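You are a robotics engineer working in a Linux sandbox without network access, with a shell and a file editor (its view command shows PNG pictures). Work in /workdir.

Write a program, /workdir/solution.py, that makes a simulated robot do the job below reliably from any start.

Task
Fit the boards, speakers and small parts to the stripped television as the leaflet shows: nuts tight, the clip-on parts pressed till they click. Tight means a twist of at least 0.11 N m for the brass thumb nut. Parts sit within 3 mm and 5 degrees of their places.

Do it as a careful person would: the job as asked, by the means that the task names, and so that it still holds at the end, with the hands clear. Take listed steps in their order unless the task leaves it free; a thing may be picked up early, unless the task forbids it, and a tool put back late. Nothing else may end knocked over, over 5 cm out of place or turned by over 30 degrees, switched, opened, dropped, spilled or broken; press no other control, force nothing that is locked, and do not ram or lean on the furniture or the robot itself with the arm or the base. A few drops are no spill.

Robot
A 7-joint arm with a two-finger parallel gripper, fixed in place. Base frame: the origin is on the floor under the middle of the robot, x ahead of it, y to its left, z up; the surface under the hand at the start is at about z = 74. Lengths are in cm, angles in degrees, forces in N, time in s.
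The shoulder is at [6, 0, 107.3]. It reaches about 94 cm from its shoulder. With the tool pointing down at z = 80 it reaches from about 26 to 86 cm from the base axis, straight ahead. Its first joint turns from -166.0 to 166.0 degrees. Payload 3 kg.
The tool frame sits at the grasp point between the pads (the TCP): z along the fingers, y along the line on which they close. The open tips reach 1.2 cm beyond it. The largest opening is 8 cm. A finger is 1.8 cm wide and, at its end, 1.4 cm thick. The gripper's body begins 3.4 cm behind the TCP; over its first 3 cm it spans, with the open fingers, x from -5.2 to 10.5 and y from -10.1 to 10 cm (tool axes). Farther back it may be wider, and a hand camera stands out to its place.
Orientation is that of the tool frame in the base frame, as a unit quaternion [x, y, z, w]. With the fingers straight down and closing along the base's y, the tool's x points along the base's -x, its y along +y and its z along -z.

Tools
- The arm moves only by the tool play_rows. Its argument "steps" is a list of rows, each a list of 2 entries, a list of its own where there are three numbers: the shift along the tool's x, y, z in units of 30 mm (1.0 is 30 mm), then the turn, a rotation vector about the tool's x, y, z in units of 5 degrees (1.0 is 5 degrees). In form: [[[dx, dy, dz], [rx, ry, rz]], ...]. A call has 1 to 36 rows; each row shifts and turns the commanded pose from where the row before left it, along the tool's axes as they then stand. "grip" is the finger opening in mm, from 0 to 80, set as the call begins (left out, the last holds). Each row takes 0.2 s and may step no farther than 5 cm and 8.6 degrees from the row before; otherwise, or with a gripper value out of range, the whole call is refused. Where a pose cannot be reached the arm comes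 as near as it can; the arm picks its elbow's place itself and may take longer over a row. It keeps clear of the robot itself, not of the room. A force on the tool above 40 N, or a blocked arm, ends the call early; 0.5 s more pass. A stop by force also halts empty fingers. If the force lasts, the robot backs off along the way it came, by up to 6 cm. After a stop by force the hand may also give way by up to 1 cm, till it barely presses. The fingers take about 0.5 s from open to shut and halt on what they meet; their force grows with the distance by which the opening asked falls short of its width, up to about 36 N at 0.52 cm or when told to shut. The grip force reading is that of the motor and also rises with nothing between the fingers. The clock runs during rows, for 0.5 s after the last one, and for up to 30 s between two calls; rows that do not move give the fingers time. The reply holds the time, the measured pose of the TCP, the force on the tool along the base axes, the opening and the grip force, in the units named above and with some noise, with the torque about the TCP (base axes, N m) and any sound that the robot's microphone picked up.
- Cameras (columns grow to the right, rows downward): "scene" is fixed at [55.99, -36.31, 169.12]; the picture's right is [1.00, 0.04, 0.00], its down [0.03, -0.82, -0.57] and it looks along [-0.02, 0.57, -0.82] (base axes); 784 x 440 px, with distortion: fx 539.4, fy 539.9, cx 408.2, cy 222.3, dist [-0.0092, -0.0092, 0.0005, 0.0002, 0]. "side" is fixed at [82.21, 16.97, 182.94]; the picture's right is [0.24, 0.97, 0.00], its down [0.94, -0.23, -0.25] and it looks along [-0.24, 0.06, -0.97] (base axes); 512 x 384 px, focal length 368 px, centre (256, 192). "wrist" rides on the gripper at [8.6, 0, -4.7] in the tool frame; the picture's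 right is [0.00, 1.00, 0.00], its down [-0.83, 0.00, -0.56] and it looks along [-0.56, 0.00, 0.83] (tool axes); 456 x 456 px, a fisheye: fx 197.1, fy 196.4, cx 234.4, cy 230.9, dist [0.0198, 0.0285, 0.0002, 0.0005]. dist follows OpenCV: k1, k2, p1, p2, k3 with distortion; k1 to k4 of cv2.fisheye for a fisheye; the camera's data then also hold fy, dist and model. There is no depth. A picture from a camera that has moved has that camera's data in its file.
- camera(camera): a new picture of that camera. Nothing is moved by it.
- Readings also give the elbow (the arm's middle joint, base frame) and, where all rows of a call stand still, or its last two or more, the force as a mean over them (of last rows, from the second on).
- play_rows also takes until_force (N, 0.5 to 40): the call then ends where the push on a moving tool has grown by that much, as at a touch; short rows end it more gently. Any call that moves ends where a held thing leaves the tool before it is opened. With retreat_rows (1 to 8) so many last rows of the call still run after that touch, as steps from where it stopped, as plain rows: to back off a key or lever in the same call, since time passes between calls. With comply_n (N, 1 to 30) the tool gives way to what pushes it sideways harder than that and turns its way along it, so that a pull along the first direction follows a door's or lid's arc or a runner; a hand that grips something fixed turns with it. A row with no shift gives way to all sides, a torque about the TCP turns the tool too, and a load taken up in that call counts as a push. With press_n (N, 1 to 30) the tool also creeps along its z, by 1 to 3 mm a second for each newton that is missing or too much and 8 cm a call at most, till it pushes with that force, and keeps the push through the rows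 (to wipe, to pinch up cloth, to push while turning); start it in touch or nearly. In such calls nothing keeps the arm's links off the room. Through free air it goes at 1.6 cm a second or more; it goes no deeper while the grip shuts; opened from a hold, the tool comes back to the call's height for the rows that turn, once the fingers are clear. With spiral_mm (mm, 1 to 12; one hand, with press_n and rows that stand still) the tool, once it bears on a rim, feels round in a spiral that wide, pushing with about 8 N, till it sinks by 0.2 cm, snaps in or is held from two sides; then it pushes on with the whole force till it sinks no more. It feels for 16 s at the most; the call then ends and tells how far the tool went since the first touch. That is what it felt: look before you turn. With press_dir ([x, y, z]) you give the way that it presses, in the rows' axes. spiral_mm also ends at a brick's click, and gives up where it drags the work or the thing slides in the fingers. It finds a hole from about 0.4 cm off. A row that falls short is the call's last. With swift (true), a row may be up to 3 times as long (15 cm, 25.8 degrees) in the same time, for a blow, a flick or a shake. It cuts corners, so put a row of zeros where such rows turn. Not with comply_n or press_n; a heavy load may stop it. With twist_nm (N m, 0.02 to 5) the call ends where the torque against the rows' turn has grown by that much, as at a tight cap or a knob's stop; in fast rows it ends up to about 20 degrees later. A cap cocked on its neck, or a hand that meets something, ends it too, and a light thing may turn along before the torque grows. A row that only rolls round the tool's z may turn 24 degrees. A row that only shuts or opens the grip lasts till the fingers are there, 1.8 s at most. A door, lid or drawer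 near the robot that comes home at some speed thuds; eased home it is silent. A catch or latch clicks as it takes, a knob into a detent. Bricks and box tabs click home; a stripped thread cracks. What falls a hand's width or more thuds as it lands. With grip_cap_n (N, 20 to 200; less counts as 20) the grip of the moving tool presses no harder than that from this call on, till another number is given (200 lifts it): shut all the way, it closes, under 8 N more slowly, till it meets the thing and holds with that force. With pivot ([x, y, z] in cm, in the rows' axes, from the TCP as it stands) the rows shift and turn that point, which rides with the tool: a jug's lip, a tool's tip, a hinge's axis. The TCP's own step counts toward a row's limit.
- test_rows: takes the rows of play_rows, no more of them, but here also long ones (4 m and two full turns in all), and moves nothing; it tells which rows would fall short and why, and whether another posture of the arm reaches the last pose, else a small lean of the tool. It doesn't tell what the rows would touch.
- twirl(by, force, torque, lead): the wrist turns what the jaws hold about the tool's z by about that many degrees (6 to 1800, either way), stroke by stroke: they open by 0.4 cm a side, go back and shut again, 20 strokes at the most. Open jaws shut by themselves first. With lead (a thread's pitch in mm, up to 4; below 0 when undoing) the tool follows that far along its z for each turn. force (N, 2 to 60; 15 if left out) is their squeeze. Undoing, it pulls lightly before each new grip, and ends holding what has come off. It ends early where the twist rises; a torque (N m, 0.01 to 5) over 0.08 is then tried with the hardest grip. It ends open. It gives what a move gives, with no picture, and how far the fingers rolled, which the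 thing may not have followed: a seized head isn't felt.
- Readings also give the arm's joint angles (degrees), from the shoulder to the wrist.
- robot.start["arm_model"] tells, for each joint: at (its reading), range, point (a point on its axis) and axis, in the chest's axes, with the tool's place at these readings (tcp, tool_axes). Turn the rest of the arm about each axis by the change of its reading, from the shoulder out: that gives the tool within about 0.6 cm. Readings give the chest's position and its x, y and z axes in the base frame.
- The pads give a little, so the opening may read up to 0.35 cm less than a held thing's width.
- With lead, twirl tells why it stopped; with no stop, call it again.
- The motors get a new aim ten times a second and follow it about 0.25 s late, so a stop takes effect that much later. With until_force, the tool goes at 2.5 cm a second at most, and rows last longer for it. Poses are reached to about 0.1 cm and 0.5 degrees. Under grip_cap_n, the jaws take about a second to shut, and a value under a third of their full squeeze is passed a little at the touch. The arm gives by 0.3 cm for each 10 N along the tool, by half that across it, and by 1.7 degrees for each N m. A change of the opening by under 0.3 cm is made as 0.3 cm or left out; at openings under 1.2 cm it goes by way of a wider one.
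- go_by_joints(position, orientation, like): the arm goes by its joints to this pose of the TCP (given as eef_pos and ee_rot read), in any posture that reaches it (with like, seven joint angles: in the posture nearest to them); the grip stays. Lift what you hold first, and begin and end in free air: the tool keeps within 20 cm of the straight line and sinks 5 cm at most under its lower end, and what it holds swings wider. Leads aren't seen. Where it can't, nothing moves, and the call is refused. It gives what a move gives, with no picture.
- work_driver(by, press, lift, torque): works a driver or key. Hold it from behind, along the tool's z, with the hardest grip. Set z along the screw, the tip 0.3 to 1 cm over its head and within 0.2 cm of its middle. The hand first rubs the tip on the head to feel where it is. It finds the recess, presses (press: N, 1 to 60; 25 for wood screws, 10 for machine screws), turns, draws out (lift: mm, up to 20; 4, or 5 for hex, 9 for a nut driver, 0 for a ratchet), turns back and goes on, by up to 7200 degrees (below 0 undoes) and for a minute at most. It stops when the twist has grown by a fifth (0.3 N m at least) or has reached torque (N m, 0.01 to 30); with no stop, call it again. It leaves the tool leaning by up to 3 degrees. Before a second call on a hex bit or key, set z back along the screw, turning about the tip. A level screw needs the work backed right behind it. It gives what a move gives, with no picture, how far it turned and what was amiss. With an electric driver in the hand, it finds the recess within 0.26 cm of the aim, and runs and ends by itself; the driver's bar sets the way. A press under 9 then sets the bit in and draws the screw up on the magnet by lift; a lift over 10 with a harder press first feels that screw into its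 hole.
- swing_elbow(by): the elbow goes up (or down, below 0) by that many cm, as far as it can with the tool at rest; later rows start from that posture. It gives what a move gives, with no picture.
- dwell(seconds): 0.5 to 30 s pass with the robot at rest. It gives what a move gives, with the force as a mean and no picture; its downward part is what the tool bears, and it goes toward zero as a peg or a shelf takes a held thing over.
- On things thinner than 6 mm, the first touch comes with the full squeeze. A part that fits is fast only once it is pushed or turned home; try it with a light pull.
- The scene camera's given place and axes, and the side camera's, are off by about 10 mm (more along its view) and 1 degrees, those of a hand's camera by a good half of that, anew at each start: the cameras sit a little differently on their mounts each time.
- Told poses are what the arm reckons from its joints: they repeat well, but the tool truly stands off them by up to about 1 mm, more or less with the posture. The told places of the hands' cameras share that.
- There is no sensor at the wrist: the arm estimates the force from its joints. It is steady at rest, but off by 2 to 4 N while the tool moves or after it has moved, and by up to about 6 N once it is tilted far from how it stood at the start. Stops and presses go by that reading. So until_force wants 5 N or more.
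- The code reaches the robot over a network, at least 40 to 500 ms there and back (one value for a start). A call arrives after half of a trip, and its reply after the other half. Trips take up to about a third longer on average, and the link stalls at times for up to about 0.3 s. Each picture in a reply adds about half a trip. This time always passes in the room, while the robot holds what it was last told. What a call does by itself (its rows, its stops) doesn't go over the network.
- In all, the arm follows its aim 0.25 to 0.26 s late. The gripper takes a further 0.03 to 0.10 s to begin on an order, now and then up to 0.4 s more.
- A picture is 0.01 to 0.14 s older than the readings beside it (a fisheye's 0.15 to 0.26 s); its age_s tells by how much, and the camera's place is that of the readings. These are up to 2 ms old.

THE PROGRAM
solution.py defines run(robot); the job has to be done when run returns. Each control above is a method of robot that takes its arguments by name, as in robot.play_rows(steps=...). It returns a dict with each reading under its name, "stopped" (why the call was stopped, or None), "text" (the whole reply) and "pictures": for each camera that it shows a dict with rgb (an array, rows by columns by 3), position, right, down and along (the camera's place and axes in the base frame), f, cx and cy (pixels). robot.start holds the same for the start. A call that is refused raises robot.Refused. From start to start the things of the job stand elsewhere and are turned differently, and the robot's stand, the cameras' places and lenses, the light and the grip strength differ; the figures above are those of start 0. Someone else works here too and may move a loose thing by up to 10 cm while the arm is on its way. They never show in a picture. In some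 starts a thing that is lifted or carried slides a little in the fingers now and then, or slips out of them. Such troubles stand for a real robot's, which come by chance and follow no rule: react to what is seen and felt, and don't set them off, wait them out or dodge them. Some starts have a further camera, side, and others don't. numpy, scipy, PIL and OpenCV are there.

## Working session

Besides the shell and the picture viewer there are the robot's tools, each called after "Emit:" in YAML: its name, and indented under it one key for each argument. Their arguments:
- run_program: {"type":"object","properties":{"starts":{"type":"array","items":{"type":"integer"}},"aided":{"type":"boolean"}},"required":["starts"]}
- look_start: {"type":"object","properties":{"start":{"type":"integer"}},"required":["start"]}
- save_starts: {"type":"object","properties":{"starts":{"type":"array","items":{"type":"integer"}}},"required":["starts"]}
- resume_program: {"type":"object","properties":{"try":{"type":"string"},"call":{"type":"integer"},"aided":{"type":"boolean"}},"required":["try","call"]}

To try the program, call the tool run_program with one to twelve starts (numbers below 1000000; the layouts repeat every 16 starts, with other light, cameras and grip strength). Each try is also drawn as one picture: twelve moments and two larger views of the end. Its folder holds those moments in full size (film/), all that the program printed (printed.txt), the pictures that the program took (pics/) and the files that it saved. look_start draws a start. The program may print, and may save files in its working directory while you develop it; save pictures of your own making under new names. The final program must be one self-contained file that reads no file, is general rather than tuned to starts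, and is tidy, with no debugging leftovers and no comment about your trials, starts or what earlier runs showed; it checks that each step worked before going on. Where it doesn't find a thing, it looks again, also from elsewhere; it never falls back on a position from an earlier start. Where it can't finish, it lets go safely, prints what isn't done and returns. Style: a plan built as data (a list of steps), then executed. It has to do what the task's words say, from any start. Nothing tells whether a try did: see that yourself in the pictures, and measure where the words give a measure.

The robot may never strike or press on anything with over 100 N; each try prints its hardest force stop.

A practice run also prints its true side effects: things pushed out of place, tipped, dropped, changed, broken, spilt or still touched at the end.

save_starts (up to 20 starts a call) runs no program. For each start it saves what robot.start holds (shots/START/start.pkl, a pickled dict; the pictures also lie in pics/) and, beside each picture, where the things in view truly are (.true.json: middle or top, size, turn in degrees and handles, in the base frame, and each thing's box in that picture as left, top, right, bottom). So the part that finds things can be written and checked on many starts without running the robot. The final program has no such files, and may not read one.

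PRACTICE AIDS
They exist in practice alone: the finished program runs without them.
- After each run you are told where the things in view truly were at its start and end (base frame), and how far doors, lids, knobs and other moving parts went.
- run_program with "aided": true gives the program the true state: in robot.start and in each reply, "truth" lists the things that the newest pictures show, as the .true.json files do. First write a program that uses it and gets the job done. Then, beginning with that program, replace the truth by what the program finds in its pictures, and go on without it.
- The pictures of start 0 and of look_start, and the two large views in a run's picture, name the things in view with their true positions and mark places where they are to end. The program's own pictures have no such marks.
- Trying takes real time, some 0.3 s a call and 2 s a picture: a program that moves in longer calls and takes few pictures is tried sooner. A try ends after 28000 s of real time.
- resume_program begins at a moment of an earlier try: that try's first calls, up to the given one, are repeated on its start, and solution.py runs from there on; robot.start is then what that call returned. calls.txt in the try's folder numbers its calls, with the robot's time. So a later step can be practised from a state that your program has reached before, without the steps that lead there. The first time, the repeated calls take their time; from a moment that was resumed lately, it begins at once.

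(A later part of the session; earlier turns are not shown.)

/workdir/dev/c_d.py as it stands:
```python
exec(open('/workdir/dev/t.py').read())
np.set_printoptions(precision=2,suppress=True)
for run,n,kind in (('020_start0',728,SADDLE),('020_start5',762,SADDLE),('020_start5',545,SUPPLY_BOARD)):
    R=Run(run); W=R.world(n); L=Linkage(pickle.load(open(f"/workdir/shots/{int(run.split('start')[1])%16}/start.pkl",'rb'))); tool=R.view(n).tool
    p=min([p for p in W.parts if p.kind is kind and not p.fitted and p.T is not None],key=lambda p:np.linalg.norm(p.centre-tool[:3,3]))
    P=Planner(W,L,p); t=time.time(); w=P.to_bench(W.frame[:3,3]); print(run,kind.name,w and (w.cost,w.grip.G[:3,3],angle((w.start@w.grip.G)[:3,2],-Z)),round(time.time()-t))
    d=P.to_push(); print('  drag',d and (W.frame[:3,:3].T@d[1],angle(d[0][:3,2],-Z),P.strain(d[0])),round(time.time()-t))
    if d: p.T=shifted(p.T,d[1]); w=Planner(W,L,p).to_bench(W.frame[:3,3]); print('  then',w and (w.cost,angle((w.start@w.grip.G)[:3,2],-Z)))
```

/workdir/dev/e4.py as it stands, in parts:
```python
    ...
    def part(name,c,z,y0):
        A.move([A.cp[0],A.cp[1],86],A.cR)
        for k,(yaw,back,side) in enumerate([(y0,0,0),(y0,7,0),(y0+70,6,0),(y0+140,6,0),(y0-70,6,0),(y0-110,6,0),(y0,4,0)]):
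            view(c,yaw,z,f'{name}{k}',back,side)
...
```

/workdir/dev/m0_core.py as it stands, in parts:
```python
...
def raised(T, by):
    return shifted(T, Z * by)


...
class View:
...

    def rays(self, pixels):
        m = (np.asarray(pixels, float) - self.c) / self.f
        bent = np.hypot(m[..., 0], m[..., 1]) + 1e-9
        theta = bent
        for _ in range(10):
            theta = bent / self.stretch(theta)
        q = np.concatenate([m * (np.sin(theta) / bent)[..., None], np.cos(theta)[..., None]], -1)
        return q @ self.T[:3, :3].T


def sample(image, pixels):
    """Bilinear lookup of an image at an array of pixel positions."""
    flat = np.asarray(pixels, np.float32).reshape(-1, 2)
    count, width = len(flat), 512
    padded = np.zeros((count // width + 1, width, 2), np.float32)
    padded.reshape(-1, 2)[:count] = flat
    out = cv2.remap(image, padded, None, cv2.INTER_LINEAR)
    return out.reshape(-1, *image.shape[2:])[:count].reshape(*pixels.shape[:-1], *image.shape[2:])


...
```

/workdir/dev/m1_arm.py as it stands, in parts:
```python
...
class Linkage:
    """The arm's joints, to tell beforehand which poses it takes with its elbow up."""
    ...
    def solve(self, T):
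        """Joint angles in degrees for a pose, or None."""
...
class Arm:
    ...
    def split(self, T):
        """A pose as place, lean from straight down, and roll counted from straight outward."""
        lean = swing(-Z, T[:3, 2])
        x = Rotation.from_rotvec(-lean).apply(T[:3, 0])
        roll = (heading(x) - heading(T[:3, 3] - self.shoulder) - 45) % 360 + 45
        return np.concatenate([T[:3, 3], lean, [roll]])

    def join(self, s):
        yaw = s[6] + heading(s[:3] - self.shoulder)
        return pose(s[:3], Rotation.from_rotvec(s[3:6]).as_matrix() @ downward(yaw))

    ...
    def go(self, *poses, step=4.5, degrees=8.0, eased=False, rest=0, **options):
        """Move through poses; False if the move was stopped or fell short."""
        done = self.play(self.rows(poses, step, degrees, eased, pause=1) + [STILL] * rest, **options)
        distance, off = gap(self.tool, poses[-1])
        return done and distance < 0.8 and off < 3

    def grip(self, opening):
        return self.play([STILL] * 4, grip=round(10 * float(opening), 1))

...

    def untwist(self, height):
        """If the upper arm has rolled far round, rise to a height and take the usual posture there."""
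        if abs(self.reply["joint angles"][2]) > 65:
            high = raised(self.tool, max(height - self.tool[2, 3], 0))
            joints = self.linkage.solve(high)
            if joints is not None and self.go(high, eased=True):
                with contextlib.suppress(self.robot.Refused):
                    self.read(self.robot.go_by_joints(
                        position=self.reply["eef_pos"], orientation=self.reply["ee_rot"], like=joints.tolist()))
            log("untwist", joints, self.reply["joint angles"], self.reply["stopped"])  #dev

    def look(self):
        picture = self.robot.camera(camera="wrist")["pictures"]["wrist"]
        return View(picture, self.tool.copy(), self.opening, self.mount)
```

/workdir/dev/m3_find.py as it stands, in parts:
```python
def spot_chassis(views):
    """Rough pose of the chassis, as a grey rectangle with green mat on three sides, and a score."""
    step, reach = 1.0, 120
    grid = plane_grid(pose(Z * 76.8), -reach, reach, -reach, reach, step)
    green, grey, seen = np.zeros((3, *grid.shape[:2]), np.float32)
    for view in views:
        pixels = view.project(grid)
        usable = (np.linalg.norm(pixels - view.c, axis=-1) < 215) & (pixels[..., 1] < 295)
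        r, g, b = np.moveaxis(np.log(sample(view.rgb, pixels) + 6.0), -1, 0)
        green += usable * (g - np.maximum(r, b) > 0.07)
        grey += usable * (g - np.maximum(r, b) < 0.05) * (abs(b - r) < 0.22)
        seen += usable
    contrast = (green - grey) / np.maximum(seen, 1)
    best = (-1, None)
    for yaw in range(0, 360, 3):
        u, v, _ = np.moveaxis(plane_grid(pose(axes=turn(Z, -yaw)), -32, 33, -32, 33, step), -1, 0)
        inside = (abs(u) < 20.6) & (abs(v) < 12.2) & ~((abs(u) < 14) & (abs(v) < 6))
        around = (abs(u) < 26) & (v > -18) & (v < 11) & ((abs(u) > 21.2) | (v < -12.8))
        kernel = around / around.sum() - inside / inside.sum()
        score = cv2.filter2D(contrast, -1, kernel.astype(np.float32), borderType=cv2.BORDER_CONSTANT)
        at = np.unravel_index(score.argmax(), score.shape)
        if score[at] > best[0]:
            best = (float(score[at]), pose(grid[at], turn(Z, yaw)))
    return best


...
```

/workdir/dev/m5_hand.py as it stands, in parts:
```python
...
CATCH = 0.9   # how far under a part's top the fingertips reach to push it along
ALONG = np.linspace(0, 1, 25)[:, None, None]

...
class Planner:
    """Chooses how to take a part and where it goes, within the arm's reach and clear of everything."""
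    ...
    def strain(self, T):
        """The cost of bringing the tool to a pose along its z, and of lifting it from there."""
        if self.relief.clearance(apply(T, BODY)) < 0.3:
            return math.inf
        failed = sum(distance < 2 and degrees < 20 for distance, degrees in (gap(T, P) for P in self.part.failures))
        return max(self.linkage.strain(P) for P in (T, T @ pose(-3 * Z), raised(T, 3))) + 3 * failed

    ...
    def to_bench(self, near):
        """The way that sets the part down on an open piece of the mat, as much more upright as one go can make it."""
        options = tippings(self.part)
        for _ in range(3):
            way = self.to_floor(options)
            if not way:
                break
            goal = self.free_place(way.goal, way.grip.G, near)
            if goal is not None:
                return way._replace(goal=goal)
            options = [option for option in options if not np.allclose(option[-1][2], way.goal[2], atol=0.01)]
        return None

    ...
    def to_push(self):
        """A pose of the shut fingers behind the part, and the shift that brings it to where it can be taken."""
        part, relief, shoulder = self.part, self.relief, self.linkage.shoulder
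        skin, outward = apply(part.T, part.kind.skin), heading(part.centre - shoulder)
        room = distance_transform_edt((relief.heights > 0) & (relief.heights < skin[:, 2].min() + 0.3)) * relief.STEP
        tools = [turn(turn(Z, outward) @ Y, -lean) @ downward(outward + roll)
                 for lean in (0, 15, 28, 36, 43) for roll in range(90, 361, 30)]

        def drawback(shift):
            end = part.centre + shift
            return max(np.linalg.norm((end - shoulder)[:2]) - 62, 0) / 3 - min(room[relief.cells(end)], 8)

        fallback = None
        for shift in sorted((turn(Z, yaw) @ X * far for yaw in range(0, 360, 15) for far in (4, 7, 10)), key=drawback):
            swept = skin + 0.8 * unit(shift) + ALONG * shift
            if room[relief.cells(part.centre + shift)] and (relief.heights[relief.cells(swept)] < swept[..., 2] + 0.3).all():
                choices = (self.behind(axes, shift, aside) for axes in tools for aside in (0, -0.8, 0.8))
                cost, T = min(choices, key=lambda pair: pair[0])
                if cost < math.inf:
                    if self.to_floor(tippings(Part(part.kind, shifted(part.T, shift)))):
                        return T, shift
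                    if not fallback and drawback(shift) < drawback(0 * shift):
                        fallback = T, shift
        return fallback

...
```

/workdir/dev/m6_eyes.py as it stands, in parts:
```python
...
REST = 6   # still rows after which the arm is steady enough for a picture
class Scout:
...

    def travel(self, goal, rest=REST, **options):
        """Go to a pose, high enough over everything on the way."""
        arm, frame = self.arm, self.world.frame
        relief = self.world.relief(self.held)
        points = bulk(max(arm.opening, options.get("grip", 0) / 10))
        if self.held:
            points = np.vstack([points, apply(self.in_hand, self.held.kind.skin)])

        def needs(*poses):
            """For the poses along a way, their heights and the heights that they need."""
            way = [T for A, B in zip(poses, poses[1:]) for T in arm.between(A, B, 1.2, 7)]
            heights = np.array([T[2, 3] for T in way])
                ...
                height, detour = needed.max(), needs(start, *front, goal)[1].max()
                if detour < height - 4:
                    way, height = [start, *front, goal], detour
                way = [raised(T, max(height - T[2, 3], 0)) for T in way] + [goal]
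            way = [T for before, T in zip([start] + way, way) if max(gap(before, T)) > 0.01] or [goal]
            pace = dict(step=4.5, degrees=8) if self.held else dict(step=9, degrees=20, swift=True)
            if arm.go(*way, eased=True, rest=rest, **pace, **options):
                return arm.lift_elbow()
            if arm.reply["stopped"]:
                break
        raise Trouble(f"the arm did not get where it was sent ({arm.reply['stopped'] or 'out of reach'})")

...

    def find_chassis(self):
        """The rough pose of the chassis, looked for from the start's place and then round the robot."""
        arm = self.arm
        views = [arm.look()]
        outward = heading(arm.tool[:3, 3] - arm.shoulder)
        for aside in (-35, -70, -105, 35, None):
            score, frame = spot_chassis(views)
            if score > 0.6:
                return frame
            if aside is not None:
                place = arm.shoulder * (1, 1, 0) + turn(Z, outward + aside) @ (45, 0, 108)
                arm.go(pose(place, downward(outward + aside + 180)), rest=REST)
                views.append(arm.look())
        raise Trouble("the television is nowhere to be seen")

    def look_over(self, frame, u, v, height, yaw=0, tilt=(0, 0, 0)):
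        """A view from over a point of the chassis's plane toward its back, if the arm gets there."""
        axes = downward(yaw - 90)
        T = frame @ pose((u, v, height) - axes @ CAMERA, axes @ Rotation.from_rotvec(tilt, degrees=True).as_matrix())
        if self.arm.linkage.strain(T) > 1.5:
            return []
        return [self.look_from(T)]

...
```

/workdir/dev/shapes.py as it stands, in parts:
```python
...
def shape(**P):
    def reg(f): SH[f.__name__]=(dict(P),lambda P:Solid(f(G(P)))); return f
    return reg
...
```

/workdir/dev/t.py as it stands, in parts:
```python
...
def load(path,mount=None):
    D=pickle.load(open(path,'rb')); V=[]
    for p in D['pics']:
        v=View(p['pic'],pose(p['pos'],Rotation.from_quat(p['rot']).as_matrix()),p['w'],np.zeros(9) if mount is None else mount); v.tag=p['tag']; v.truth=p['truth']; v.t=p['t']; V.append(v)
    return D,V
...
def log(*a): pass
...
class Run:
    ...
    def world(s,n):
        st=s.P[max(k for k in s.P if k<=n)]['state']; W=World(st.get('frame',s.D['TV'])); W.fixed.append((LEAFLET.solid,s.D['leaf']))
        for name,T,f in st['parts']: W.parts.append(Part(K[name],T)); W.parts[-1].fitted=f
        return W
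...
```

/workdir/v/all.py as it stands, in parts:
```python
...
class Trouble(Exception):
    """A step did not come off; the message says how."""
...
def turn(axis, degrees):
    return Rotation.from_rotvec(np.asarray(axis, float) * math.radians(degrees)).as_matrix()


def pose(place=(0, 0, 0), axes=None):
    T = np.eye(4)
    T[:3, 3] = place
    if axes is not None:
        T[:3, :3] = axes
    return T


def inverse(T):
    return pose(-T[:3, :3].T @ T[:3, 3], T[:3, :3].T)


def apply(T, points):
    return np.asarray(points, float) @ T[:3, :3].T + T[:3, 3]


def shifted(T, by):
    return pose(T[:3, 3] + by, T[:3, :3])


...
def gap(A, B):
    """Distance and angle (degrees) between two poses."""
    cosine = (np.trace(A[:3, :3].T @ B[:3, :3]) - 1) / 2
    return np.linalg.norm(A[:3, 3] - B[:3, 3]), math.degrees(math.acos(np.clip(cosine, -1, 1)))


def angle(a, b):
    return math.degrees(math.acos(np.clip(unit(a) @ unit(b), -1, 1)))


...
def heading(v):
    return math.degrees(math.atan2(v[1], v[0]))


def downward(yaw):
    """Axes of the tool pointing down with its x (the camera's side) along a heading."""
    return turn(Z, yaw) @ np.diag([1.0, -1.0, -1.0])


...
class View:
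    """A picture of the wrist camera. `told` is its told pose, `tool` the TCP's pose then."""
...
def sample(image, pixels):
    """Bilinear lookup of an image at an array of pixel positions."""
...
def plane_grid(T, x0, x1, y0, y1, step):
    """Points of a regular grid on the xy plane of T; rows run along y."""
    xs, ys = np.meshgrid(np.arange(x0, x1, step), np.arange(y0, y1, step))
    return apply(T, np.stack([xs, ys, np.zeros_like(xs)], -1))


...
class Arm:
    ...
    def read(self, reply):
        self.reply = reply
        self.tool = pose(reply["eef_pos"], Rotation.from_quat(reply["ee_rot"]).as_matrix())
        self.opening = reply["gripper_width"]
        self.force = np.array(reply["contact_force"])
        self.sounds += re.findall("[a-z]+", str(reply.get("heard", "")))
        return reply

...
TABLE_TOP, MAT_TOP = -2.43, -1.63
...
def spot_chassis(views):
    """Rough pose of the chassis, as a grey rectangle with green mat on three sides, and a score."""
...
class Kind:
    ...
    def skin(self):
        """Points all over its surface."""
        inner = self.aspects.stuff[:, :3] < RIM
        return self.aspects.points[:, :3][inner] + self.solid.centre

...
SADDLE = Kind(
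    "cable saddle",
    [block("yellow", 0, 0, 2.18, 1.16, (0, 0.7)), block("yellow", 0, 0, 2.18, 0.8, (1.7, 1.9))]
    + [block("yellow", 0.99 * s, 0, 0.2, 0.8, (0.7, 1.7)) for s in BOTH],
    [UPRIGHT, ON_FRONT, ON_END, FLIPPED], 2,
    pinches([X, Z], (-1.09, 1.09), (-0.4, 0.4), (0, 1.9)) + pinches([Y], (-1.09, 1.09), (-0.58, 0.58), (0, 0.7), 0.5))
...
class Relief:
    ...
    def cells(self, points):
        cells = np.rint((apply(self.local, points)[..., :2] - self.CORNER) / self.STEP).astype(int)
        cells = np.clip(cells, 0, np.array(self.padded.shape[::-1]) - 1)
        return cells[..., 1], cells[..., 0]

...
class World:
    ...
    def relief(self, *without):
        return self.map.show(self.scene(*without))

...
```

```bash
cd /workdir/dev; export OMP_NUM_THREADS=1 OPENBLAS_NUM_THREADS=1; cat > c_fc.py <<'E'
exec(open('/workdir/dev/t.py').read())
import json,os
np.set_printoptions(precision=1,suppress=True)
cal=pickle.load(open('/workdir/v/cal16.pkl','rb'))
class Fixed:
    def __init__(s,p):
        s.rgb=np.asarray(p['rgb']); s.eye=np.array(p['position']); s.R=np.array([p[k] for k in('right','down','along')]).T; s.f=p['f']; s.c=np.array([p['cx'],p['cy']])
    def project(s,P):
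        q=(P-s.eye)@s.R; return q[...,:2]/np.maximum(q[...,2:],1e-3)*s.f+s.c
def spot2(views):
    step, reach = 1.0, 120
    grid = plane_grid(pose(Z * 76.8), -reach, reach, -reach, reach, step)
    green, grey, seen = np.zeros((3, *grid.shape[:2]), np.float32)
    for view in views:
        pixels = view.project(grid)
        usable = ((pixels>0)&(pixels<np.array(view.rgb.shape[1::-1])-1)).all(-1)
        r, g, b = np.moveaxis(np.log(sample(view.rgb, pixels) + 6.0), -1, 0)
        green += usable * (g - np.maximum(r, b) > 0.07)
        grey += usable * (g - np.maximum(r, b) < 0.05) * (abs(b - r) < 0.22)
        seen += usable
    contrast = (green - grey) / np.maximum(seen, 1)
    best = (-1, None)
    for yaw in range(0, 360, 3):
        u, v, _ = np.moveaxis(plane_grid(pose(axes=turn(Z, -yaw)), -32, 33, -32, 33, step), -1, 0)
        inside = (abs(u) < 20.6) & (abs(v) < 12.2) & ~((abs(u) < 14) & (abs(v) < 6))
        around = (abs(u) < 26) & (v > -18) & (v < 11) & ((abs(u) > 21.2) | (v < -12.8))
        kernel = around / around.sum() - inside / inside.sum()
        score = cv2.filter2D(contrast, -1, kernel.astype(np.float32), borderType=cv2.BORDER_CONSTANT)
        at = np.unravel_index(score.argmax(), score.shape)
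        if score[at] > best[0]:
            best = (float(score[at]), pose(grid[at], turn(Z, yaw)))
    return best
I=[]
for s in sorted(map(int,os.listdir('/workdir/shots'))):
    S=pickle.load(open(f'/workdir/shots/{s}/start.pkl','rb')); tool=pose(S['eef_pos'],Rotation.from_quat(S['ee_rot']).as_matrix())
    v=View(S['pictures']['wrist'],tool,8,np.zeros(9)); sc,F=spot_chassis([v]); TV=cal[s%16][0]; sh=np.array([6,0,0])
    sc2,F2=spot2([Fixed(S['pictures']['scene'])])
    print(s,tool[:3,3],'hand',round(heading(tool[:3,3]-sh)),'tv',round(heading(TV[:3,3]-sh)),round(np.linalg.norm((TV[:3,3]-sh)[:2])),'yaw',round(heading(TV[:3,1])),f'| {sc:.2f}',np.array(gap(F,TV)),f'| {sc2:.2f}',np.array(gap(F2,TV)))
    if s>=100: I.append(cv2.resize(np.asarray(S['pictures']['scene']['rgb']),(392,220)))
grid(I,4)
E
python c_fc.py
```

```text
0 [ 24.6  45.4 104. ] hand 68 tv 33 63 yaw 45 | 1.14 [1.4 3. ] | 1.83 [2.5 0. ]
1 [ 37.4 -17.1  99.8] hand -29 tv 3 54 yaw 0 | 1.48 [2.4 0. ] | 1.65 [3.3 0. ]
2 [ 43.1  16.8 105.5] hand 24 tv 42 61 yaw 45 | 1.66 [1.2 0. ] | 1.64 [1.5 0. ]
3 [ 45.6   7.4 106. ] hand 11 tv 43 61 yaw 45 | 1.30 [1.1 0. ] | 1.82 [1.7 3. ]
4 [ 20.8  47.8 106. ] hand 73 tv 47 66 yaw 45 | 1.33 [0.6 0.1] | 1.86 [3.6 0.1]
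5 [ 37.5  34.5 107. ] hand 48 tv 42 61 yaw 45 | 1.75 [1.7 0. ] | 1.74 [3.2 0. ]
6 [ 37.3  31.  101.2] hand 45 tv 47 66 yaw 45 | 1.59 [1.3 3. ] | 1.78 [4.8 3. ]
7 [28.4 40.6 99.5] hand 61 tv 47 56 yaw 45 | 1.54 [1.8 3. ] | 1.61 [6.1 3. ]
8 [ 22.9  38.4 104.4] hand 66 tv 36 52 yaw 45 | 1.45 [0.9 0. ] | 1.72 [4.2 3. ]
9 [43.5 21.6 98.8] hand 30 tv 42 56 yaw 45 | 1.46 [0.9 0. ] | 1.63 [1.8 3. ]
10 [ 37.1  34.  101.4] hand 48 tv 42 51 yaw 45 | 1.68 [0.4 0. ] | 1.72 [2. 3.]
11 [ 46.7  13.2 103.9] hand 18 tv 3 54 yaw 0 | 1.80 [1.1 0.1] | 1.81 [3.  0.1]
12 [ 47.6  13.5 102.9] hand 18 tv 37 57 yaw 45 | 1.41 [1.5 0. ] | 1.19 [3.1 3. ]
13 [ 39.6  10.8 108.8] hand 18 tv 32 58 yaw 45 | 1.69 [1.1 3. ] | 1.63 [6. 3.]
14 [ 43.9  20.6 103.6] hand 29 tv 42 66 yaw 45 | 1.62 [1. 0.] | 1.39 [2.4 0. ]
15 [ 33.7  44.3 100.5] hand 58 tv 36 52 yaw 45 | 1.63 [0.7 2.9] | 1.81 [2.6 0.1]
100 [  6.4  43.6 105.2] hand 89 tv 47 66 yaw 45 | 0.85 [4.  2.9] | 1.77 [1.5 2.9]
101 [ 35.8  32.8 108.3] hand 48 tv 42 61 yaw 45 | 1.70 [1.3 0. ] | 1.74 [3.7 0. ]
102 [  5.7  50.2 100.7] hand 90 tv 47 66 yaw 45 | 0.58 [46.4 96. ] | 1.80 [1.8 3. ]
103 [ 30.4  47.  108.8] hand 63 tv 47 56 yaw 45 | 1.71 [1.2 3. ] | 1.63 [5.5 3. ]
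104 [ 40.1   8.9 107.5] hand 15 tv 36 52 yaw 45 | 1.63 [0.7 0. ] | 1.75 [2.6 3. ]
105 [-1.6 43.5 99.4] hand 100 tv 42 56 yaw 45 | 0.79 [49. 93.] | 1.74 [1.5 3. ]
106 [ 45.4  13.4 106.9] hand 19 tv 42 51 yaw 45 | 1.37 [1.4 0. ] | 1.79 [2. 3.]
107 [ 50.  -12.5 105.2] hand -16 tv 3 54 yaw 0 | 1.81 [1.7 0.1] | 1.81 [1.1 0.1]
108 [ 33.1  45.1 105.7] hand 59 tv 37 57 yaw 45 | 1.61 [1.3 0. ] | 1.72 [2.2 0. ]
109 [ 38.4  29.7 108.1] hand 42 tv 32 58 yaw 45 | 1.75 [0.6 0. ] | 1.66 [6. 3.]
110 [ 47.    3.8 101.1] hand 5 tv 42 66 yaw 45 | 1.20 [10.3 87. ] | 1.74 [5.6 0. ]
111 [ 46.    1.  104.4] hand 1 tv 36 52 yaw 45 | 1.24 [0.8 0.1] | 1.77 [0.8 3.1]
112 [ 51.3  16.8 101.6] hand 20 tv 33 63 yaw 45 | 1.58 [0.6 0. ] | 1.76 [1.4 0. ]
113 [ 36.7  16.4 105.7] hand 28 tv 3 54 yaw 0 | 0.86 [1.3 0. ] | 0.98 [106.8 180. ]
114 [ 14.9  41.2 100.1] hand 78 tv 42 61 yaw 45 | 0.88 [1.7 0. ] | 1.80 [1.5 0. ]
115 [ 54.1  -2.2 109.6] hand -3 tv 43 61 yaw 45 | 1.09 [13.2 81. ] | 1.65 [5.2 3. ]
116 [ 40.   21.1 104.3] hand 32 tv 47 66 yaw 45 | 1.64 [1.4 0.1] | 1.74 [4.  3.1]
117 [ 47.2  27.1 108.7] hand 33 tv 42 61 yaw 45 | 1.78 [0.9 0. ] | 1.77 [2.2 3. ]
118 [ 38.9  40.2 101.3] hand 51 tv 47 66 yaw 45 | 1.59 [1.3 0. ] | 1.44 [4.8 3. ]
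119 [ 43.5  22.2 108.7] hand 31 tv 47 56 yaw 45 | 1.52 [1.7 0. ] | 1.62 [4.4 3. ]
```

View /workdir/v/a.png

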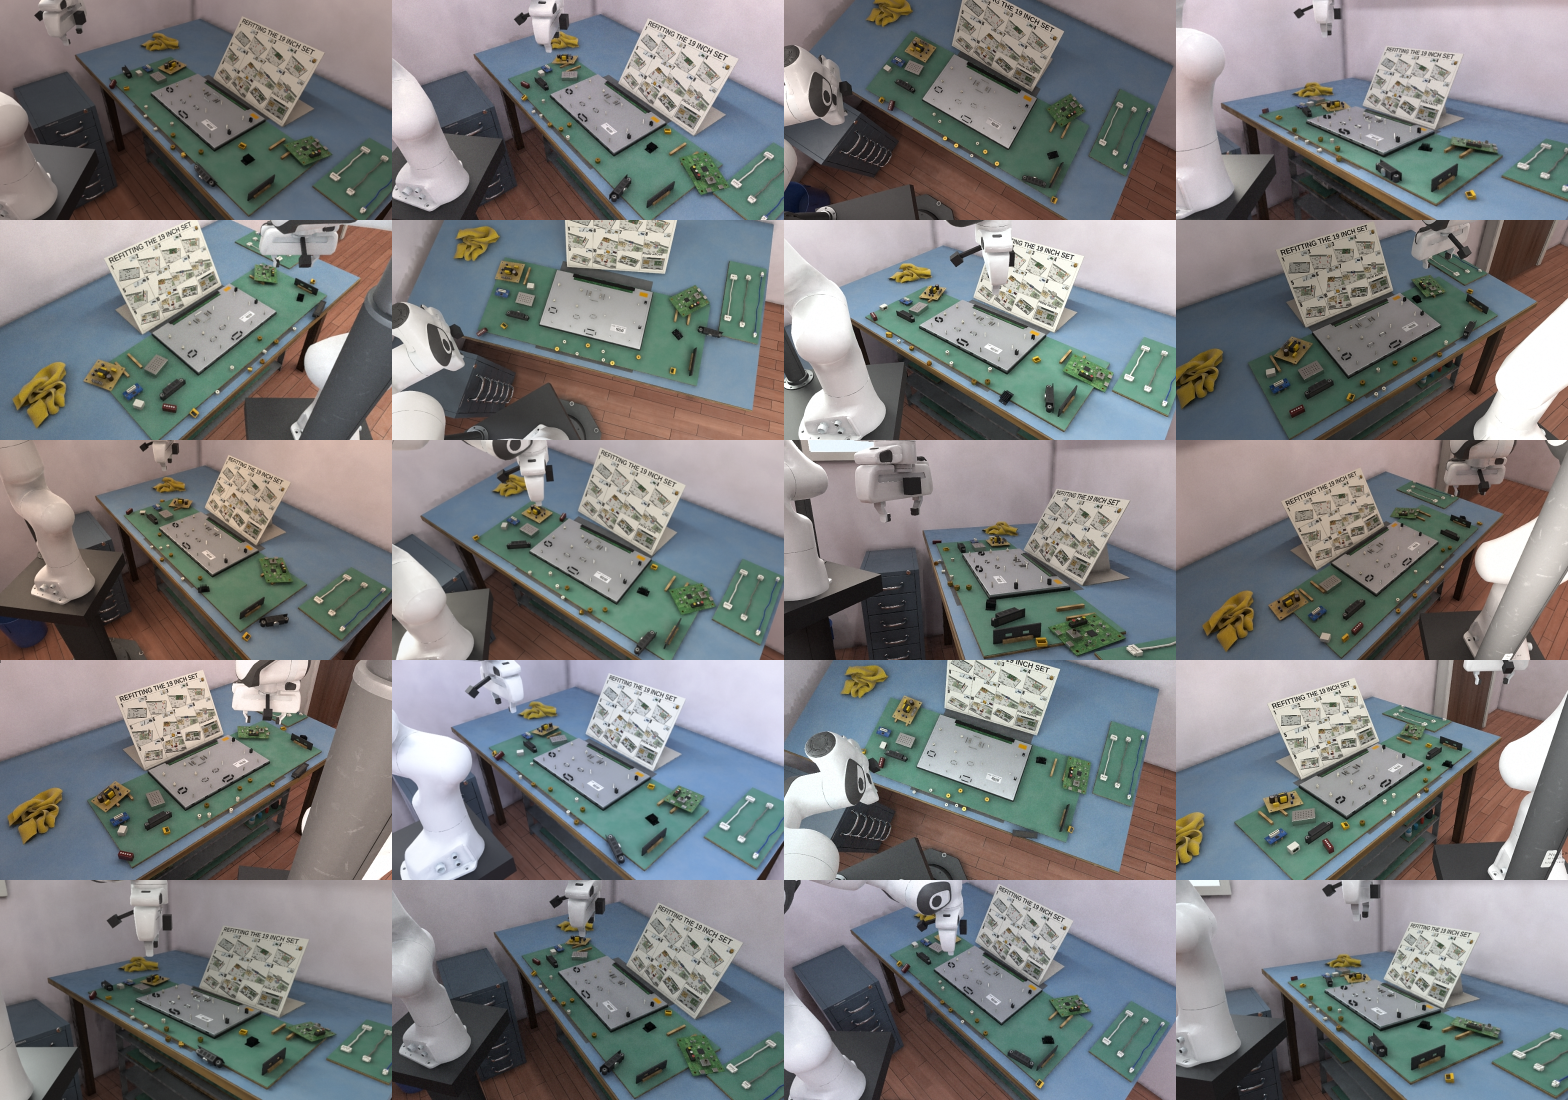

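```bash
cd /workdir/dev; export OMP_NUM_THREADS=1 OPENBLAS_NUM_THREADS=1; cp m*.py bak/; python - <<'E'
import re
def sub(f,a,b):
    s=open(f).read(); assert s.count(a)==1,(f,a,s.count(a)); open(f,'w').write(s.replace(a,b))
sub('m0_core.py','''    def rays(self, pixels):
''','''    def shows(self, pixels):
        """Whether pixels lie well within the picture and above the hand."""
        return (np.linalg.norm(pixels - self.c, axis=-1) < 215) & (pixels[..., 1] < 295)

    def rays(self, pixels):
''')
sub('m0_core.py','''def sample(image, pixels):''','''class Overview:
    """A picture of a fixed camera, good for rough places only."""

    def __init__(self, picture):
        self.picture, self.rgb = picture, np.asarray(picture["rgb"])

    def project(self, points):
        told = self.picture
        q = (points - told["position"]) @ np.array([told[k] for k in ("right", "down", "along")]).T
        return q[..., :2] / np.maximum(q[..., 2:], 1) * told["f"] + (told["cx"], told["cy"])

    def shows(self, pixels):
        return ((pixels > 0) & (pixels + 1 < self.rgb.shape[1::-1])).all(-1)


def sample(image, pixels):''')
sub('m3_find.py','''        usable = (np.linalg.norm(pixels - view.c, axis=-1) < 215) & (pixels[..., 1] < 295)
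        r, g, b = np.moveaxis(np.log(sample(view.rgb, pixels) + 6.0), -1, 0)
        green += usable * (g - np.maximum(r, b) > 0.07)
        grey += usable * (g - np.maximum(r, b) < 0.05) * (abs(b - r) < 0.22)
        seen += usable
''','''        r, g, b = np.moveaxis(np.log(sample(view.rgb, pixels) + 6.0), -1, 0)
        usable, greenness = view.shows(pixels), g - (r + b) / 2
        mat = usable & (greenness > 0.13)
        warmth = r - b - (np.median((r - b)[mat]) if mat.any() else 0)
        green += mat
        grey += usable * (greenness < 0.1) * (warmth > 0.03) * (warmth < 0.4)
        seen += usable
''')
E
cat > c_fc.py <<'E'
exec(open('/workdir/dev/t.py').read())
import json,os
np.set_printoptions(precision=1,suppress=True)
cal=pickle.load(open('/workdir/v/cal16.pkl','rb'))
for s in sorted(map(int,os.listdir('/workdir/shots'))):
    if s<int(sys.argv[1]): continue
    S=pickle.load(open(f'/workdir/shots/{s}/start.pkl','rb')); tool=pose(S['eef_pos'],Rotation.from_quat(S['ee_rot']).as_matrix())
    v=View(S['pictures']['wrist'],tool,8,np.zeros(9)); sc,F=spot_chassis([v]); TV=cal[s%16][0]; sh=np.array([6,0,0])
    o=Overview(S['pictures']['scene']); sc2,F2=spot_chassis([o]); sc3,F3=spot_chassis([o,v]); out=''
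    for w in (v,o):
        G=plane_grid(TV,-18,18,-10,8,1); px=w.project(G); u=w.shows(px); r,g,b=np.moveaxis(np.log(sample(w.rgb,px)+6.),-1,0)
        G=plane_grid(raised(TV,-1.6),-40,40,-19,-14,1); px=w.project(G); u2=w.shows(px); r2,g2,b2=np.moveaxis(np.log(sample(w.rgb,px)+6.),-1,0)
        if u.any() and u2.any(): out+=' st %.2f %.2f mat %.2f %.2f'%(np.median((g-(r+b)/2)[u]),np.median((r-b)[u]),np.median((g2-(r2+b2)/2)[u2]),np.median((r2-b2)[u2]))
    print(s,round(heading(tool[:3,3]-sh)-heading(TV[:3,3]-sh)),f'| {sc:.2f}',np.array(gap(F,TV)),f'| {sc2:.2f}',np.array(gap(F2,TV)),f'| {sc3:.2f}',np.array(gap(F3,TV)),out)
E
python c_fc.py 0
```

```text
0 34 | 1.16 [1.4 3. ] | 1.84 [2.5 0. ] | 1.68 [1.6 0. ]  st -0.03 0.17 mat 0.21 -0.02 st -0.00 0.04 mat 0.24 -0.16
1 -32 | 1.46 [2.4 0. ] | 1.69 [2.3 0. ] | 1.58 [2.5 3. ]  st 0.00 -0.05 mat 0.24 -0.26 st 0.01 -0.11 mat 0.24 -0.30
2 -18 | 1.67 [1.2 0. ] | 1.64 [1.5 0. ] | 1.60 [1.2 3. ]  st -0.01 -0.03 mat 0.24 -0.24 st -0.02 -0.01 mat 0.23 -0.21
3 -32 | 1.32 [1.7 3. ] | 1.88 [2. 3.] | 1.75 [1.3 3. ]  st -0.01 0.02 mat 0.23 -0.18 st -0.01 0.03 mat 0.23 -0.17
4 26 | 1.34 [1.4 2.9] | 1.87 [3.6 0.1] | 1.66 [2.4 0.1]  st -0.01 0.07 mat 0.23 -0.12 st -0.01 0.06 mat 0.23 -0.13
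5 5 | 1.76 [1.2 0. ] | 1.82 [3.2 0. ] | 1.64 [2.2 3. ]  st -0.01 -0.09 mat 0.23 -0.28 st -0.01 -0.07 mat 0.23 -0.26
6 -2 | 1.62 [1.3 3. ] | 1.78 [3.9 3. ] | 1.63 [3.9 3. ]  st 0.01 0.08 mat 0.24 -0.12 st 0.00 0.09 mat 0.24 -0.09
7 14 | 1.58 [1.8 0. ] | 1.68 [7.1 3. ] | 1.32 [5.1 3. ]  st -0.02 0.13 mat 0.22 -0.07 st -0.01 0.08 mat 0.22 -0.11
8 30 | 1.45 [0.9 0. ] | 1.72 [4.2 3. ] | 1.54 [4.2 3. ]  st -0.04 0.07 mat 0.20 -0.14 st -0.02 -0.01 mat 0.21 -0.20
9 -12 | 1.48 [0.9 3. ] | 1.66 [1.8 3. ] | 1.66 [1.8 3. ]  st -0.01 -0.01 mat 0.24 -0.21 st -0.01 -0.06 mat 0.25 -0.27
10 6 | 1.72 [0.4 0. ] | 1.75 [2. 3.] | 1.70 [1. 3.]  st -0.01 0.05 mat 0.22 -0.14 st -0.01 -0.05 mat 0.24 -0.25
11 15 | 1.84 [1.1 0.1] | 1.81 [3.  0.1] | 1.73 [3.  0.1]  st 0.02 0.08 mat 0.26 -0.11 st 0.00 0.09 mat 0.25 -0.10
12 -19 | 1.45 [1.3 0. ] | 1.31 [3.1 3. ] | 1.36 [3.1 3. ]  st 0.02 0.06 mat 0.26 -0.15 st 0.04 -0.00 mat 0.27 -0.22
13 -15 | 1.78 [1.1 0. ] | 1.67 [6. 3.] | 1.37 [3.8 0. ]  st 0.01 0.04 mat 0.25 -0.16 st 0.02 -0.01 mat 0.24 -0.19
14 -14 | 1.64 [1.9 0. ] | 1.40 [1.8 3. ] | 1.55 [2.4 3. ]  st -0.01 0.02 mat 0.23 -0.19 st 0.00 0.03 mat 0.22 -0.14
15 22 | 1.66 [0.7 2.9] | 1.81 [2.6 0.1] | 1.65 [1.7 0.1]  st 0.01 0.00 mat 0.25 -0.18 st 0.00 0.08 mat 0.24 -0.10
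100 43 | 0.83 [4.  2.9] | 1.76 [2.4 2.9] | 1.77 [1.4 3.1]  st -0.03 0.01 mat 0.21 -0.18 st -0.02 0.07 mat 0.22 -0.11
101 5 | 1.78 [0.5 0. ] | 1.76 [3.7 0. ] | 1.55 [2.3 3. ]  st -0.02 -0.05 mat 0.21 -0.25 st -0.03 -0.01 mat 0.21 -0.20
102 43 | 0.72 [45.5 96. ] | 1.82 [1.8 3. ] | 1.79 [1.8 3. ]  st 0.00 -0.14 mat 0.24 -0.34 st -0.02 0.06 mat 0.21 -0.14
103 15 | 1.80 [1.2 0. ] | 1.76 [4.5 3. ] | 1.51 [3.2 3. ]  st -0.02 -0.06 mat 0.22 -0.26 st -0.03 -0.02 mat 0.20 -0.20
104 -22 | 1.67 [0.7 0. ] | 1.76 [3.6 3. ] | 1.66 [2.6 3. ]  st 0.01 0.03 mat 0.24 -0.17 st 0.00 0.02 mat 0.25 -0.18
105 58 | 0.79 [49. 93.] | 1.79 [1.5 0. ] | 1.76 [1.5 0. ]  st 0.01 0.02 mat 0.24 -0.16
106 -23 | 1.39 [1.4 0. ] | 1.81 [2. 3.] | 1.73 [2. 3.]  st 0.00 0.04 mat 0.24 -0.14 st 0.00 -0.01 mat 0.24 -0.21
107 -19 | 1.83 [1.7 0.1] | 1.85 [1.1 0.1] | 1.75 [1.3 0.1]  st -0.01 -0.02 mat 0.23 -0.22 st -0.01 0.05 mat 0.23 -0.16
108 22 | 1.66 [1.3 3. ] | 1.79 [2.2 0. ] | 1.74 [1.3 0. ]  st 0.00 0.05 mat 0.25 -0.12 st -0.01 0.17 mat 0.23 -0.01
109 10 | 1.76 [1.1 0. ] | 1.69 [6. 3.] | 1.30 [3.8 3. ]  st 0.00 -0.01 mat 0.25 -0.19 st 0.00 0.01 mat 0.22 -0.15
110 -37 | 1.20 [10.3 87. ] | 1.71 [5.6 0. ] | 1.46 [5.7 3. ]  st -0.00 0.04 mat 0.24 -0.15 st -0.02 0.01 mat 0.21 -0.14
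111 -35 | 1.26 [0.9 2.9] | 1.76 [0.8 3.1] | 1.75 [0.8 3.1]  st -0.02 0.01 mat 0.21 -0.18 st -0.02 0.12 mat 0.22 -0.07
112 -13 | 1.63 [0.6 0. ] | 1.77 [1.9 3. ] | 1.74 [1.4 0. ]  st -0.01 0.09 mat 0.23 -0.10 st -0.02 0.08 mat 0.22 -0.11
113 25 | 1.79 [1.3 0. ] | 1.77 [1.8 0. ] | 1.68 [1.3 0. ]  st -0.03 -0.12 mat 0.21 -0.33 st -0.03 -0.14 mat 0.19 -0.33
114 35 | 0.89 [2.5 3. ] | 1.81 [0.9 0. ] | 1.79 [1.2 3. ]  st -0.02 0.05 mat 0.23 -0.16 st 0.01 -0.05 mat 0.25 -0.24
115 -45 | 1.10 [13.2 81. ] | 1.65 [5.2 3. ] | 1.51 [3.3 3. ]  st 0.00 0.01 mat 0.24 -0.19 st 0.00 -0.01 mat 0.18 -0.20
116 -15 | 1.69 [1.4 0.1] | 1.77 [4.  3.1] | 1.70 [3.3 3.1]  st 0.00 -0.01 mat 0.25 -0.21 st 0.00 -0.02 mat 0.24 -0.21
117 -9 | 1.79 [0.9 0. ] | 1.76 [2.2 3. ] | 1.69 [1.5 3. ]  st 0.00 -0.03 mat 0.23 -0.21 st -0.01 -0.05 mat 0.22 -0.24
118 4 | 1.60 [1.3 0. ] | 1.70 [4.8 3. ] | 1.53 [2.6 0. ]  st -0.03 0.04 mat 0.21 -0.16 st -0.02 -0.08 mat 0.21 -0.28
119 -17 | 1.54 [1.1 0. ] | 1.73 [4.4 3. ] | 1.56 [3.4 3. ]  st -0.01 0.01 mat 0.22 -0.18 st -0.00 -0.06 mat 0.23 -0.25
```

```bash
cd /workdir/dev; export OMP_NUM_THREADS=1 OPENBLAS_NUM_THREADS=1; python - <<'E'
def sub(f,a,b):
    s=open(f).read(); assert s.count(a)==1,(f,a,s.count(a)); open(f,'w').write(s.replace(a,b))
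s=open('m6_eyes.py').read()
a=s.index('    def find_chassis'); b=s.index('    def look_over')
s=s[:a]+'''    def find_chassis(self):
        """The rough pose of the chassis, as the fixed camera shows it or, if that is unclear, the hand's from all round."""
        arm = self.arm
        afar = spot_chassis([Overview(arm.robot.camera(camera="scene")["pictures"]["scene"])])
        views, outward = [arm.look()], heading(afar[1][:3, 3] - arm.shoulder)
        for aside in (0, -30, 30, None):
            score, frame = max(afar, spot_chassis(views), key=lambda pair: pair[0])
            if score > (0.6 if aside is None else 1.3):
                return frame
            if aside is not None:
                place = arm.shoulder * (1, 1, 0) + turn(Z, outward + aside) @ (45, 0, 108)
                arm.go(pose(place, downward(outward + aside + 180)), rest=REST)
                views.append(arm.look())
        raise Trouble("the television is nowhere to be seen")

'''+s[b:]
open('m6_eyes.py','w').write(s)
# fix 1
s=open('m1_arm.py').read()
a=s.index('    def untwist'); b=s.index('    def look(self)')
s=s[:a]+'''    def go_by_joints(self, T):
        """Go to a pose in the arm's usual posture; whether there is one."""
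        joints = self.linkage.solve(T)
        if joints is not None:
            with contextlib.suppress(self.robot.Refused):
                self.read(self.robot.go_by_joints(position=T[:3, 3].tolist(), like=joints.tolist(),
                                                  orientation=Rotation.from_matrix(T[:3, :3]).as_quat().tolist()))
                log("by joints", joints, self.reply["joint angles"], self.reply["stopped"])  #dev
                return True
        return False

'''+s[b:]
open('m1_arm.py','w').write(s)
sub('m6_eyes.py','''    def travel(self, goal, rest=REST, **options):
        """Go to a pose, high enough over everything on the way."""
        arm, frame = self.arm, self.world.frame
''','''    def in_front(self, T):
        """A pose, drawn back from the leaflet to the front half of the bench."""
        frame = self.world.frame
        return shifted(T, frame[:3, 1] * min(-4 - apply(inverse(frame), T[:3, 3])[1], 0))

    def untwist(self, goal):
        """Go up into free air, and there bring the joints to their usual posture for the lean and roll of a goal."""
        arm = self.arm
        high = raised(arm.tool, max(self.world.frame[2, 3] + 18 - arm.tool[2, 3], 0))
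        arm.go(high, self.in_front(high), eased=True)
        if gap(arm.tool, self.in_front(high))[0] < 3:
            if not arm.go_by_joints(arm.join(np.concatenate([arm.tool[:3, 3], arm.split(goal)[3:]]))):
                arm.go_by_joints(arm.tool)

    def travel(self, goal, rest=REST, **options):
        """Go to a pose, high enough over everything on the way."""
        arm = self.arm
''')
sub('m6_eyes.py','''        for _ in range(3):
            arm.untwist(frame[2, 3] + 18)
            start = arm.tool
            front = [shifted(T, frame[:3, 1] * min(-4 - apply(inverse(frame), T[:3, 3])[1], 0)) for T in (start, goal)]
''','''        for failed in range(3):
            if failed == 2 or abs(arm.reply["joint angles"][2]) > 65:
                self.untwist(goal)
            start = arm.tool
            front = self.in_front(start), self.in_front(goal)
''')
sub('m6_eyes.py','''            if arm.reply["stopped"]:
                break
''','''            log("short", failed, gap(arm.tool, goal), arm.reply["joint angles"], arm.reply["stopped"])  #dev
            if arm.reply["stopped"]:
                break
''')
# fix 4
sub('m5_hand.py','''        room = distance_transform_edt((relief.heights > 0) & (relief.heights < skin[:, 2].min() + 0.3)) * relief.STEP
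        tools = [turn(turn(Z, outward) @ Y, -lean) @ downward(outward + roll)
                 for lean in (0, 15, 28, 36, 43) for roll in range(90, 361, 30)]
''','''        foot = skin[:, 2].min()
        lowest = min(foot, self.world.frame[2, 3] + MAT_TOP)
        room = distance_transform_edt((relief.heights > lowest - 0.3) & (relief.heights < foot + 0.3)) * relief.STEP
        tools = [turn(turn(Z, outward + toward) @ Y, -lean) @ downward(outward + roll)
                 for lean, toward in PUSH_LEANS for roll in range(90, 361, 15)]
''')
sub('m5_hand.py','''            if room[relief.cells(part.centre + shift)] and (''','''            if room[relief.cells(part.centre + shift)] > 1 and (''')
sub('m5_hand.py','''ALONG = np''','''PUSH_LEANS = [*itertools.product((0, 15, 28, 36, 43), [0]), *itertools.product((12, 24), (-90, -45, 45, 90))]   # how far, and which way
ALONG = np''')
E
cat >> c_d.py <<'E'
R=Run('024_start29'); L=Linkage(pickle.load(open("/workdir/shots/13/start.pkl",'rb')))
W=R.world(716); p=[p for p in W.parts if p.kind is SADDLE][0]
p.T=R.world(721).parts[W.parts.index(p)].T; p.T=shifted(p.T,-W.frame[:3,:3]@np.array([1,3.9,0])); t=time.time()
P=Planner(W,L,p); d=P.to_push(); print('29',apply(inverse(W.frame),p.centre),'drag',d and (W.frame[:3,:3].T@d[1],angle(d[0][:3,2],-Z),P.strain(d[0])),round(time.time()-t))
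if d: p.T=shifted(p.T,d[1]); w=Planner(W,L,p).to_bench(W.frame[:3,3]); print('  then',w and (w.cost,angle((w.start@w.grip.G)[:3,2],-Z)))
E
python c_d.py; python lg.py 024_start22 9 9 | cut -c1-200 | head -70
```

```text
020_start0 cable saddle None 1
  drag (array([ 4.97, -8.68,  0.  ]), 36.00000000015773, np.float64(0.9159585796289399)) 5
  then (np.float64(1.880419529988091), 24.483293671427777)
020_start5 cable saddle None 3
  drag (array([ 2.61, -9.65,  0.  ]), 12.000000000539105, 0.0) 7
  then (np.float64(2.9959026876803136), 0.7882610149270994)
020_start5 supply board (np.float64(2.4143615858353566), array([-1.29,  0.71,  3.  ]), 8.91164699540929) 1
  drag (array([-9.66, -2.6 ,  0.  ]), 15.000000000427665, np.float64(0.01179231000982611)) 5
  then (np.float64(2.6834409100204173), 23.226814310270974)
29 [23.3  10.   -0.99] drag (array([ 2.64, -9.65,  0.  ]), 12.000000000539105, 0.0) 4
  then (np.float64(3.0711055340672524), 0.6374817633946974)
# 024_start22
485 1503 == 9 socket plate 2468
491 1516 identify socket plate 1.11/0.50/1.11 t0
493 1524 pick axX o1.6 G[0 0 2.8] sl0 tilt0 c-.17 share .65 moved [.04 0 -.01]
497 1530 shut .36 for .4 [-.02 .01 -.01 -.2 -.1 .4] 33.3
498 1532 hold 1.7 .0
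500 1536 hold 1.7 .0
500 1536 held .85>0.85 [-.04 -.03 .03 -.1 -.4 -.] t0
500 1536 tv .53 [.04 .01 .03] [.15 .01 -.3]
503 1540 over [0 .02 2.05] 1.73
504 1542 down [-.01 -.01 1.64] F[-1. 0 2.] w0.36 stop 8
505 1551 spiral [-.03 0 .78] F[1. 1. 2.] w0.36 stop 10 SANK {went [-.03, -.01, -.81], }
506 1557 spiral [.11 .01 .74] F[-1. 1. 2.] w0.38 stop 10 SANK {went [.12, .01, -.02], }
509 1561 hold 1.71 .0
509 1561 held .84>0.84 [0 .02 .01 0 3.3 -.2] t3
509 1561 tv .56 [-.04 .01 .05] [.12 -.01 -.2]
512 1565 over [-.02 .04 2.02] 1.73
513 1567 down [-.02 .06 1.53] F[0 -2. 4.] w0.36 stop 8
514 1575 spiral [.01 -.08 .72] F[0 0 2.] w0.36 stop 10 SANK {went [.0, -.14, -.78], }
515 1592 spiral [-.45 -.14 .72] F[0 -1. 10.] w0.36 {went [-.44, -.07, -.01]}
518 1596 hold 1.92 .0
518 1596 held .72>0.79 [-.01 .01 -.26 0 2.7 .1] t3
518 1596 tv .52 [0 -.03 .] [.13 -.02 -.3]
521 1600 over [-.05 -.03 1.98] 1.73
522 1602 down [-.03 -.02 1.44] F[0 -1. 4.] w0.36 stop 8
523 1614 spiral [-.09 -.13 .94] F[0 1. 3.] w0.38 stop 10 SANK {went [-.07, -.15, -.47], }
524 1631 spiral [-.56 -.39 .98] F[2. -8. 8.] w0.38 {went [-.47, -.29, .04]}
525 1633 trouble the socket plate does not go into its place .38
528 1639 set down 1.48 [-.1 -1.2 2.5]
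529 1640 open [.2 -.4 2.2] []
536 1654 identify socket plate .69/0.22/0.69 t37
538 1658 identify socket plate .63/0.18/0.63 t20
540 1663 identify socket plate .62/0.20/0.62 t9
550 1684 identify socket plate .59/0.16/0.59 t19
552 1687 identify socket plate .50/0.18/0.50 t9
554 1692 identify socket plate .60/0.25/0.60 t38
574 1734 identify socket plate .81/0.26/0.81 t29
580 1747 identify socket plate -.33/0.08/-.33 t12
586 1760 identify socket plate .00/0.00/0.00 t0
592 1773 identify socket plate -.06/0.11/-.06 t23
594 1779 pick axX o1.6 G[0 0 4.] sl0 tilt29 c0.05 share .06 moved [-.02 .01 .]
594 1779 trouble the socket plate is no longer where it was 1.56
601 1793 identify socket plate .60/0.17/0.60 t17
603 1797 identify socket plate .64/0.21/0.64 t27
605 1802 identify socket plate .59/0.16/0.59 t23
615 1822 identify socket plate .39/0.11/0.39 t9
635 1864 identify socket plate .81/0.26/0.81 t9
641 1877 identify socket plate -.40/0.06/-.40 t36
647 1890 identify socket plate .08/0.00/0.08 t1
653 1902 identify socket plate -.20/0.14/-.20 t9
655 1907 pick axX o1.6 G[0 0 2.9] sl0 tilt9 c-.13 share .02 moved [.02 -.02 -.]
655 1907 trouble the socket plate is no longer where it was 1.57
662 1920 identify socket plate .55/0.15/0.55 t9
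672 1942 identify socket plate .81/0.29/0.81 t28
692 1984 identify socket plate .79/0.24/0.79 t17
698 1997 identify socket plate -.37/0.10/-.37 t18
704 2010 identify socket plate .08/0.00/0.08 t0
710 2022 identify socket plate -.07/0.11/-.07 t30
712 2028 pick axX o1.6 G[0 0 3.8] sl0 tilt28 c-.04 share .06 moved [.07 -.08 -.02]
712 2028 trouble the socket plate is no longer where it was 1.57
719 2042 identify socket plate .79/0.24/0.79 t39
729 2063 identify socket plate .69/0.17/0.69 t6
731 2068 identify socket plate .68/0.16/0.68 t4
733 2073 identify socket plate .59/0.13/0.59 t17
753 2115 identify socket plate .79/0.20/0.79 t22
755 2120 identify socket plate .62/0.17/0.62 t4
757 2127 identify socket plate .69/0.21/0.69 t28
763 2140 identify socket plate -.51/0.09/-.51 t22
769 2155 identify socket plate .08/0.00/0.08 t1
775 2167 identify socket plate -.29/0.17/-.29 t8
```

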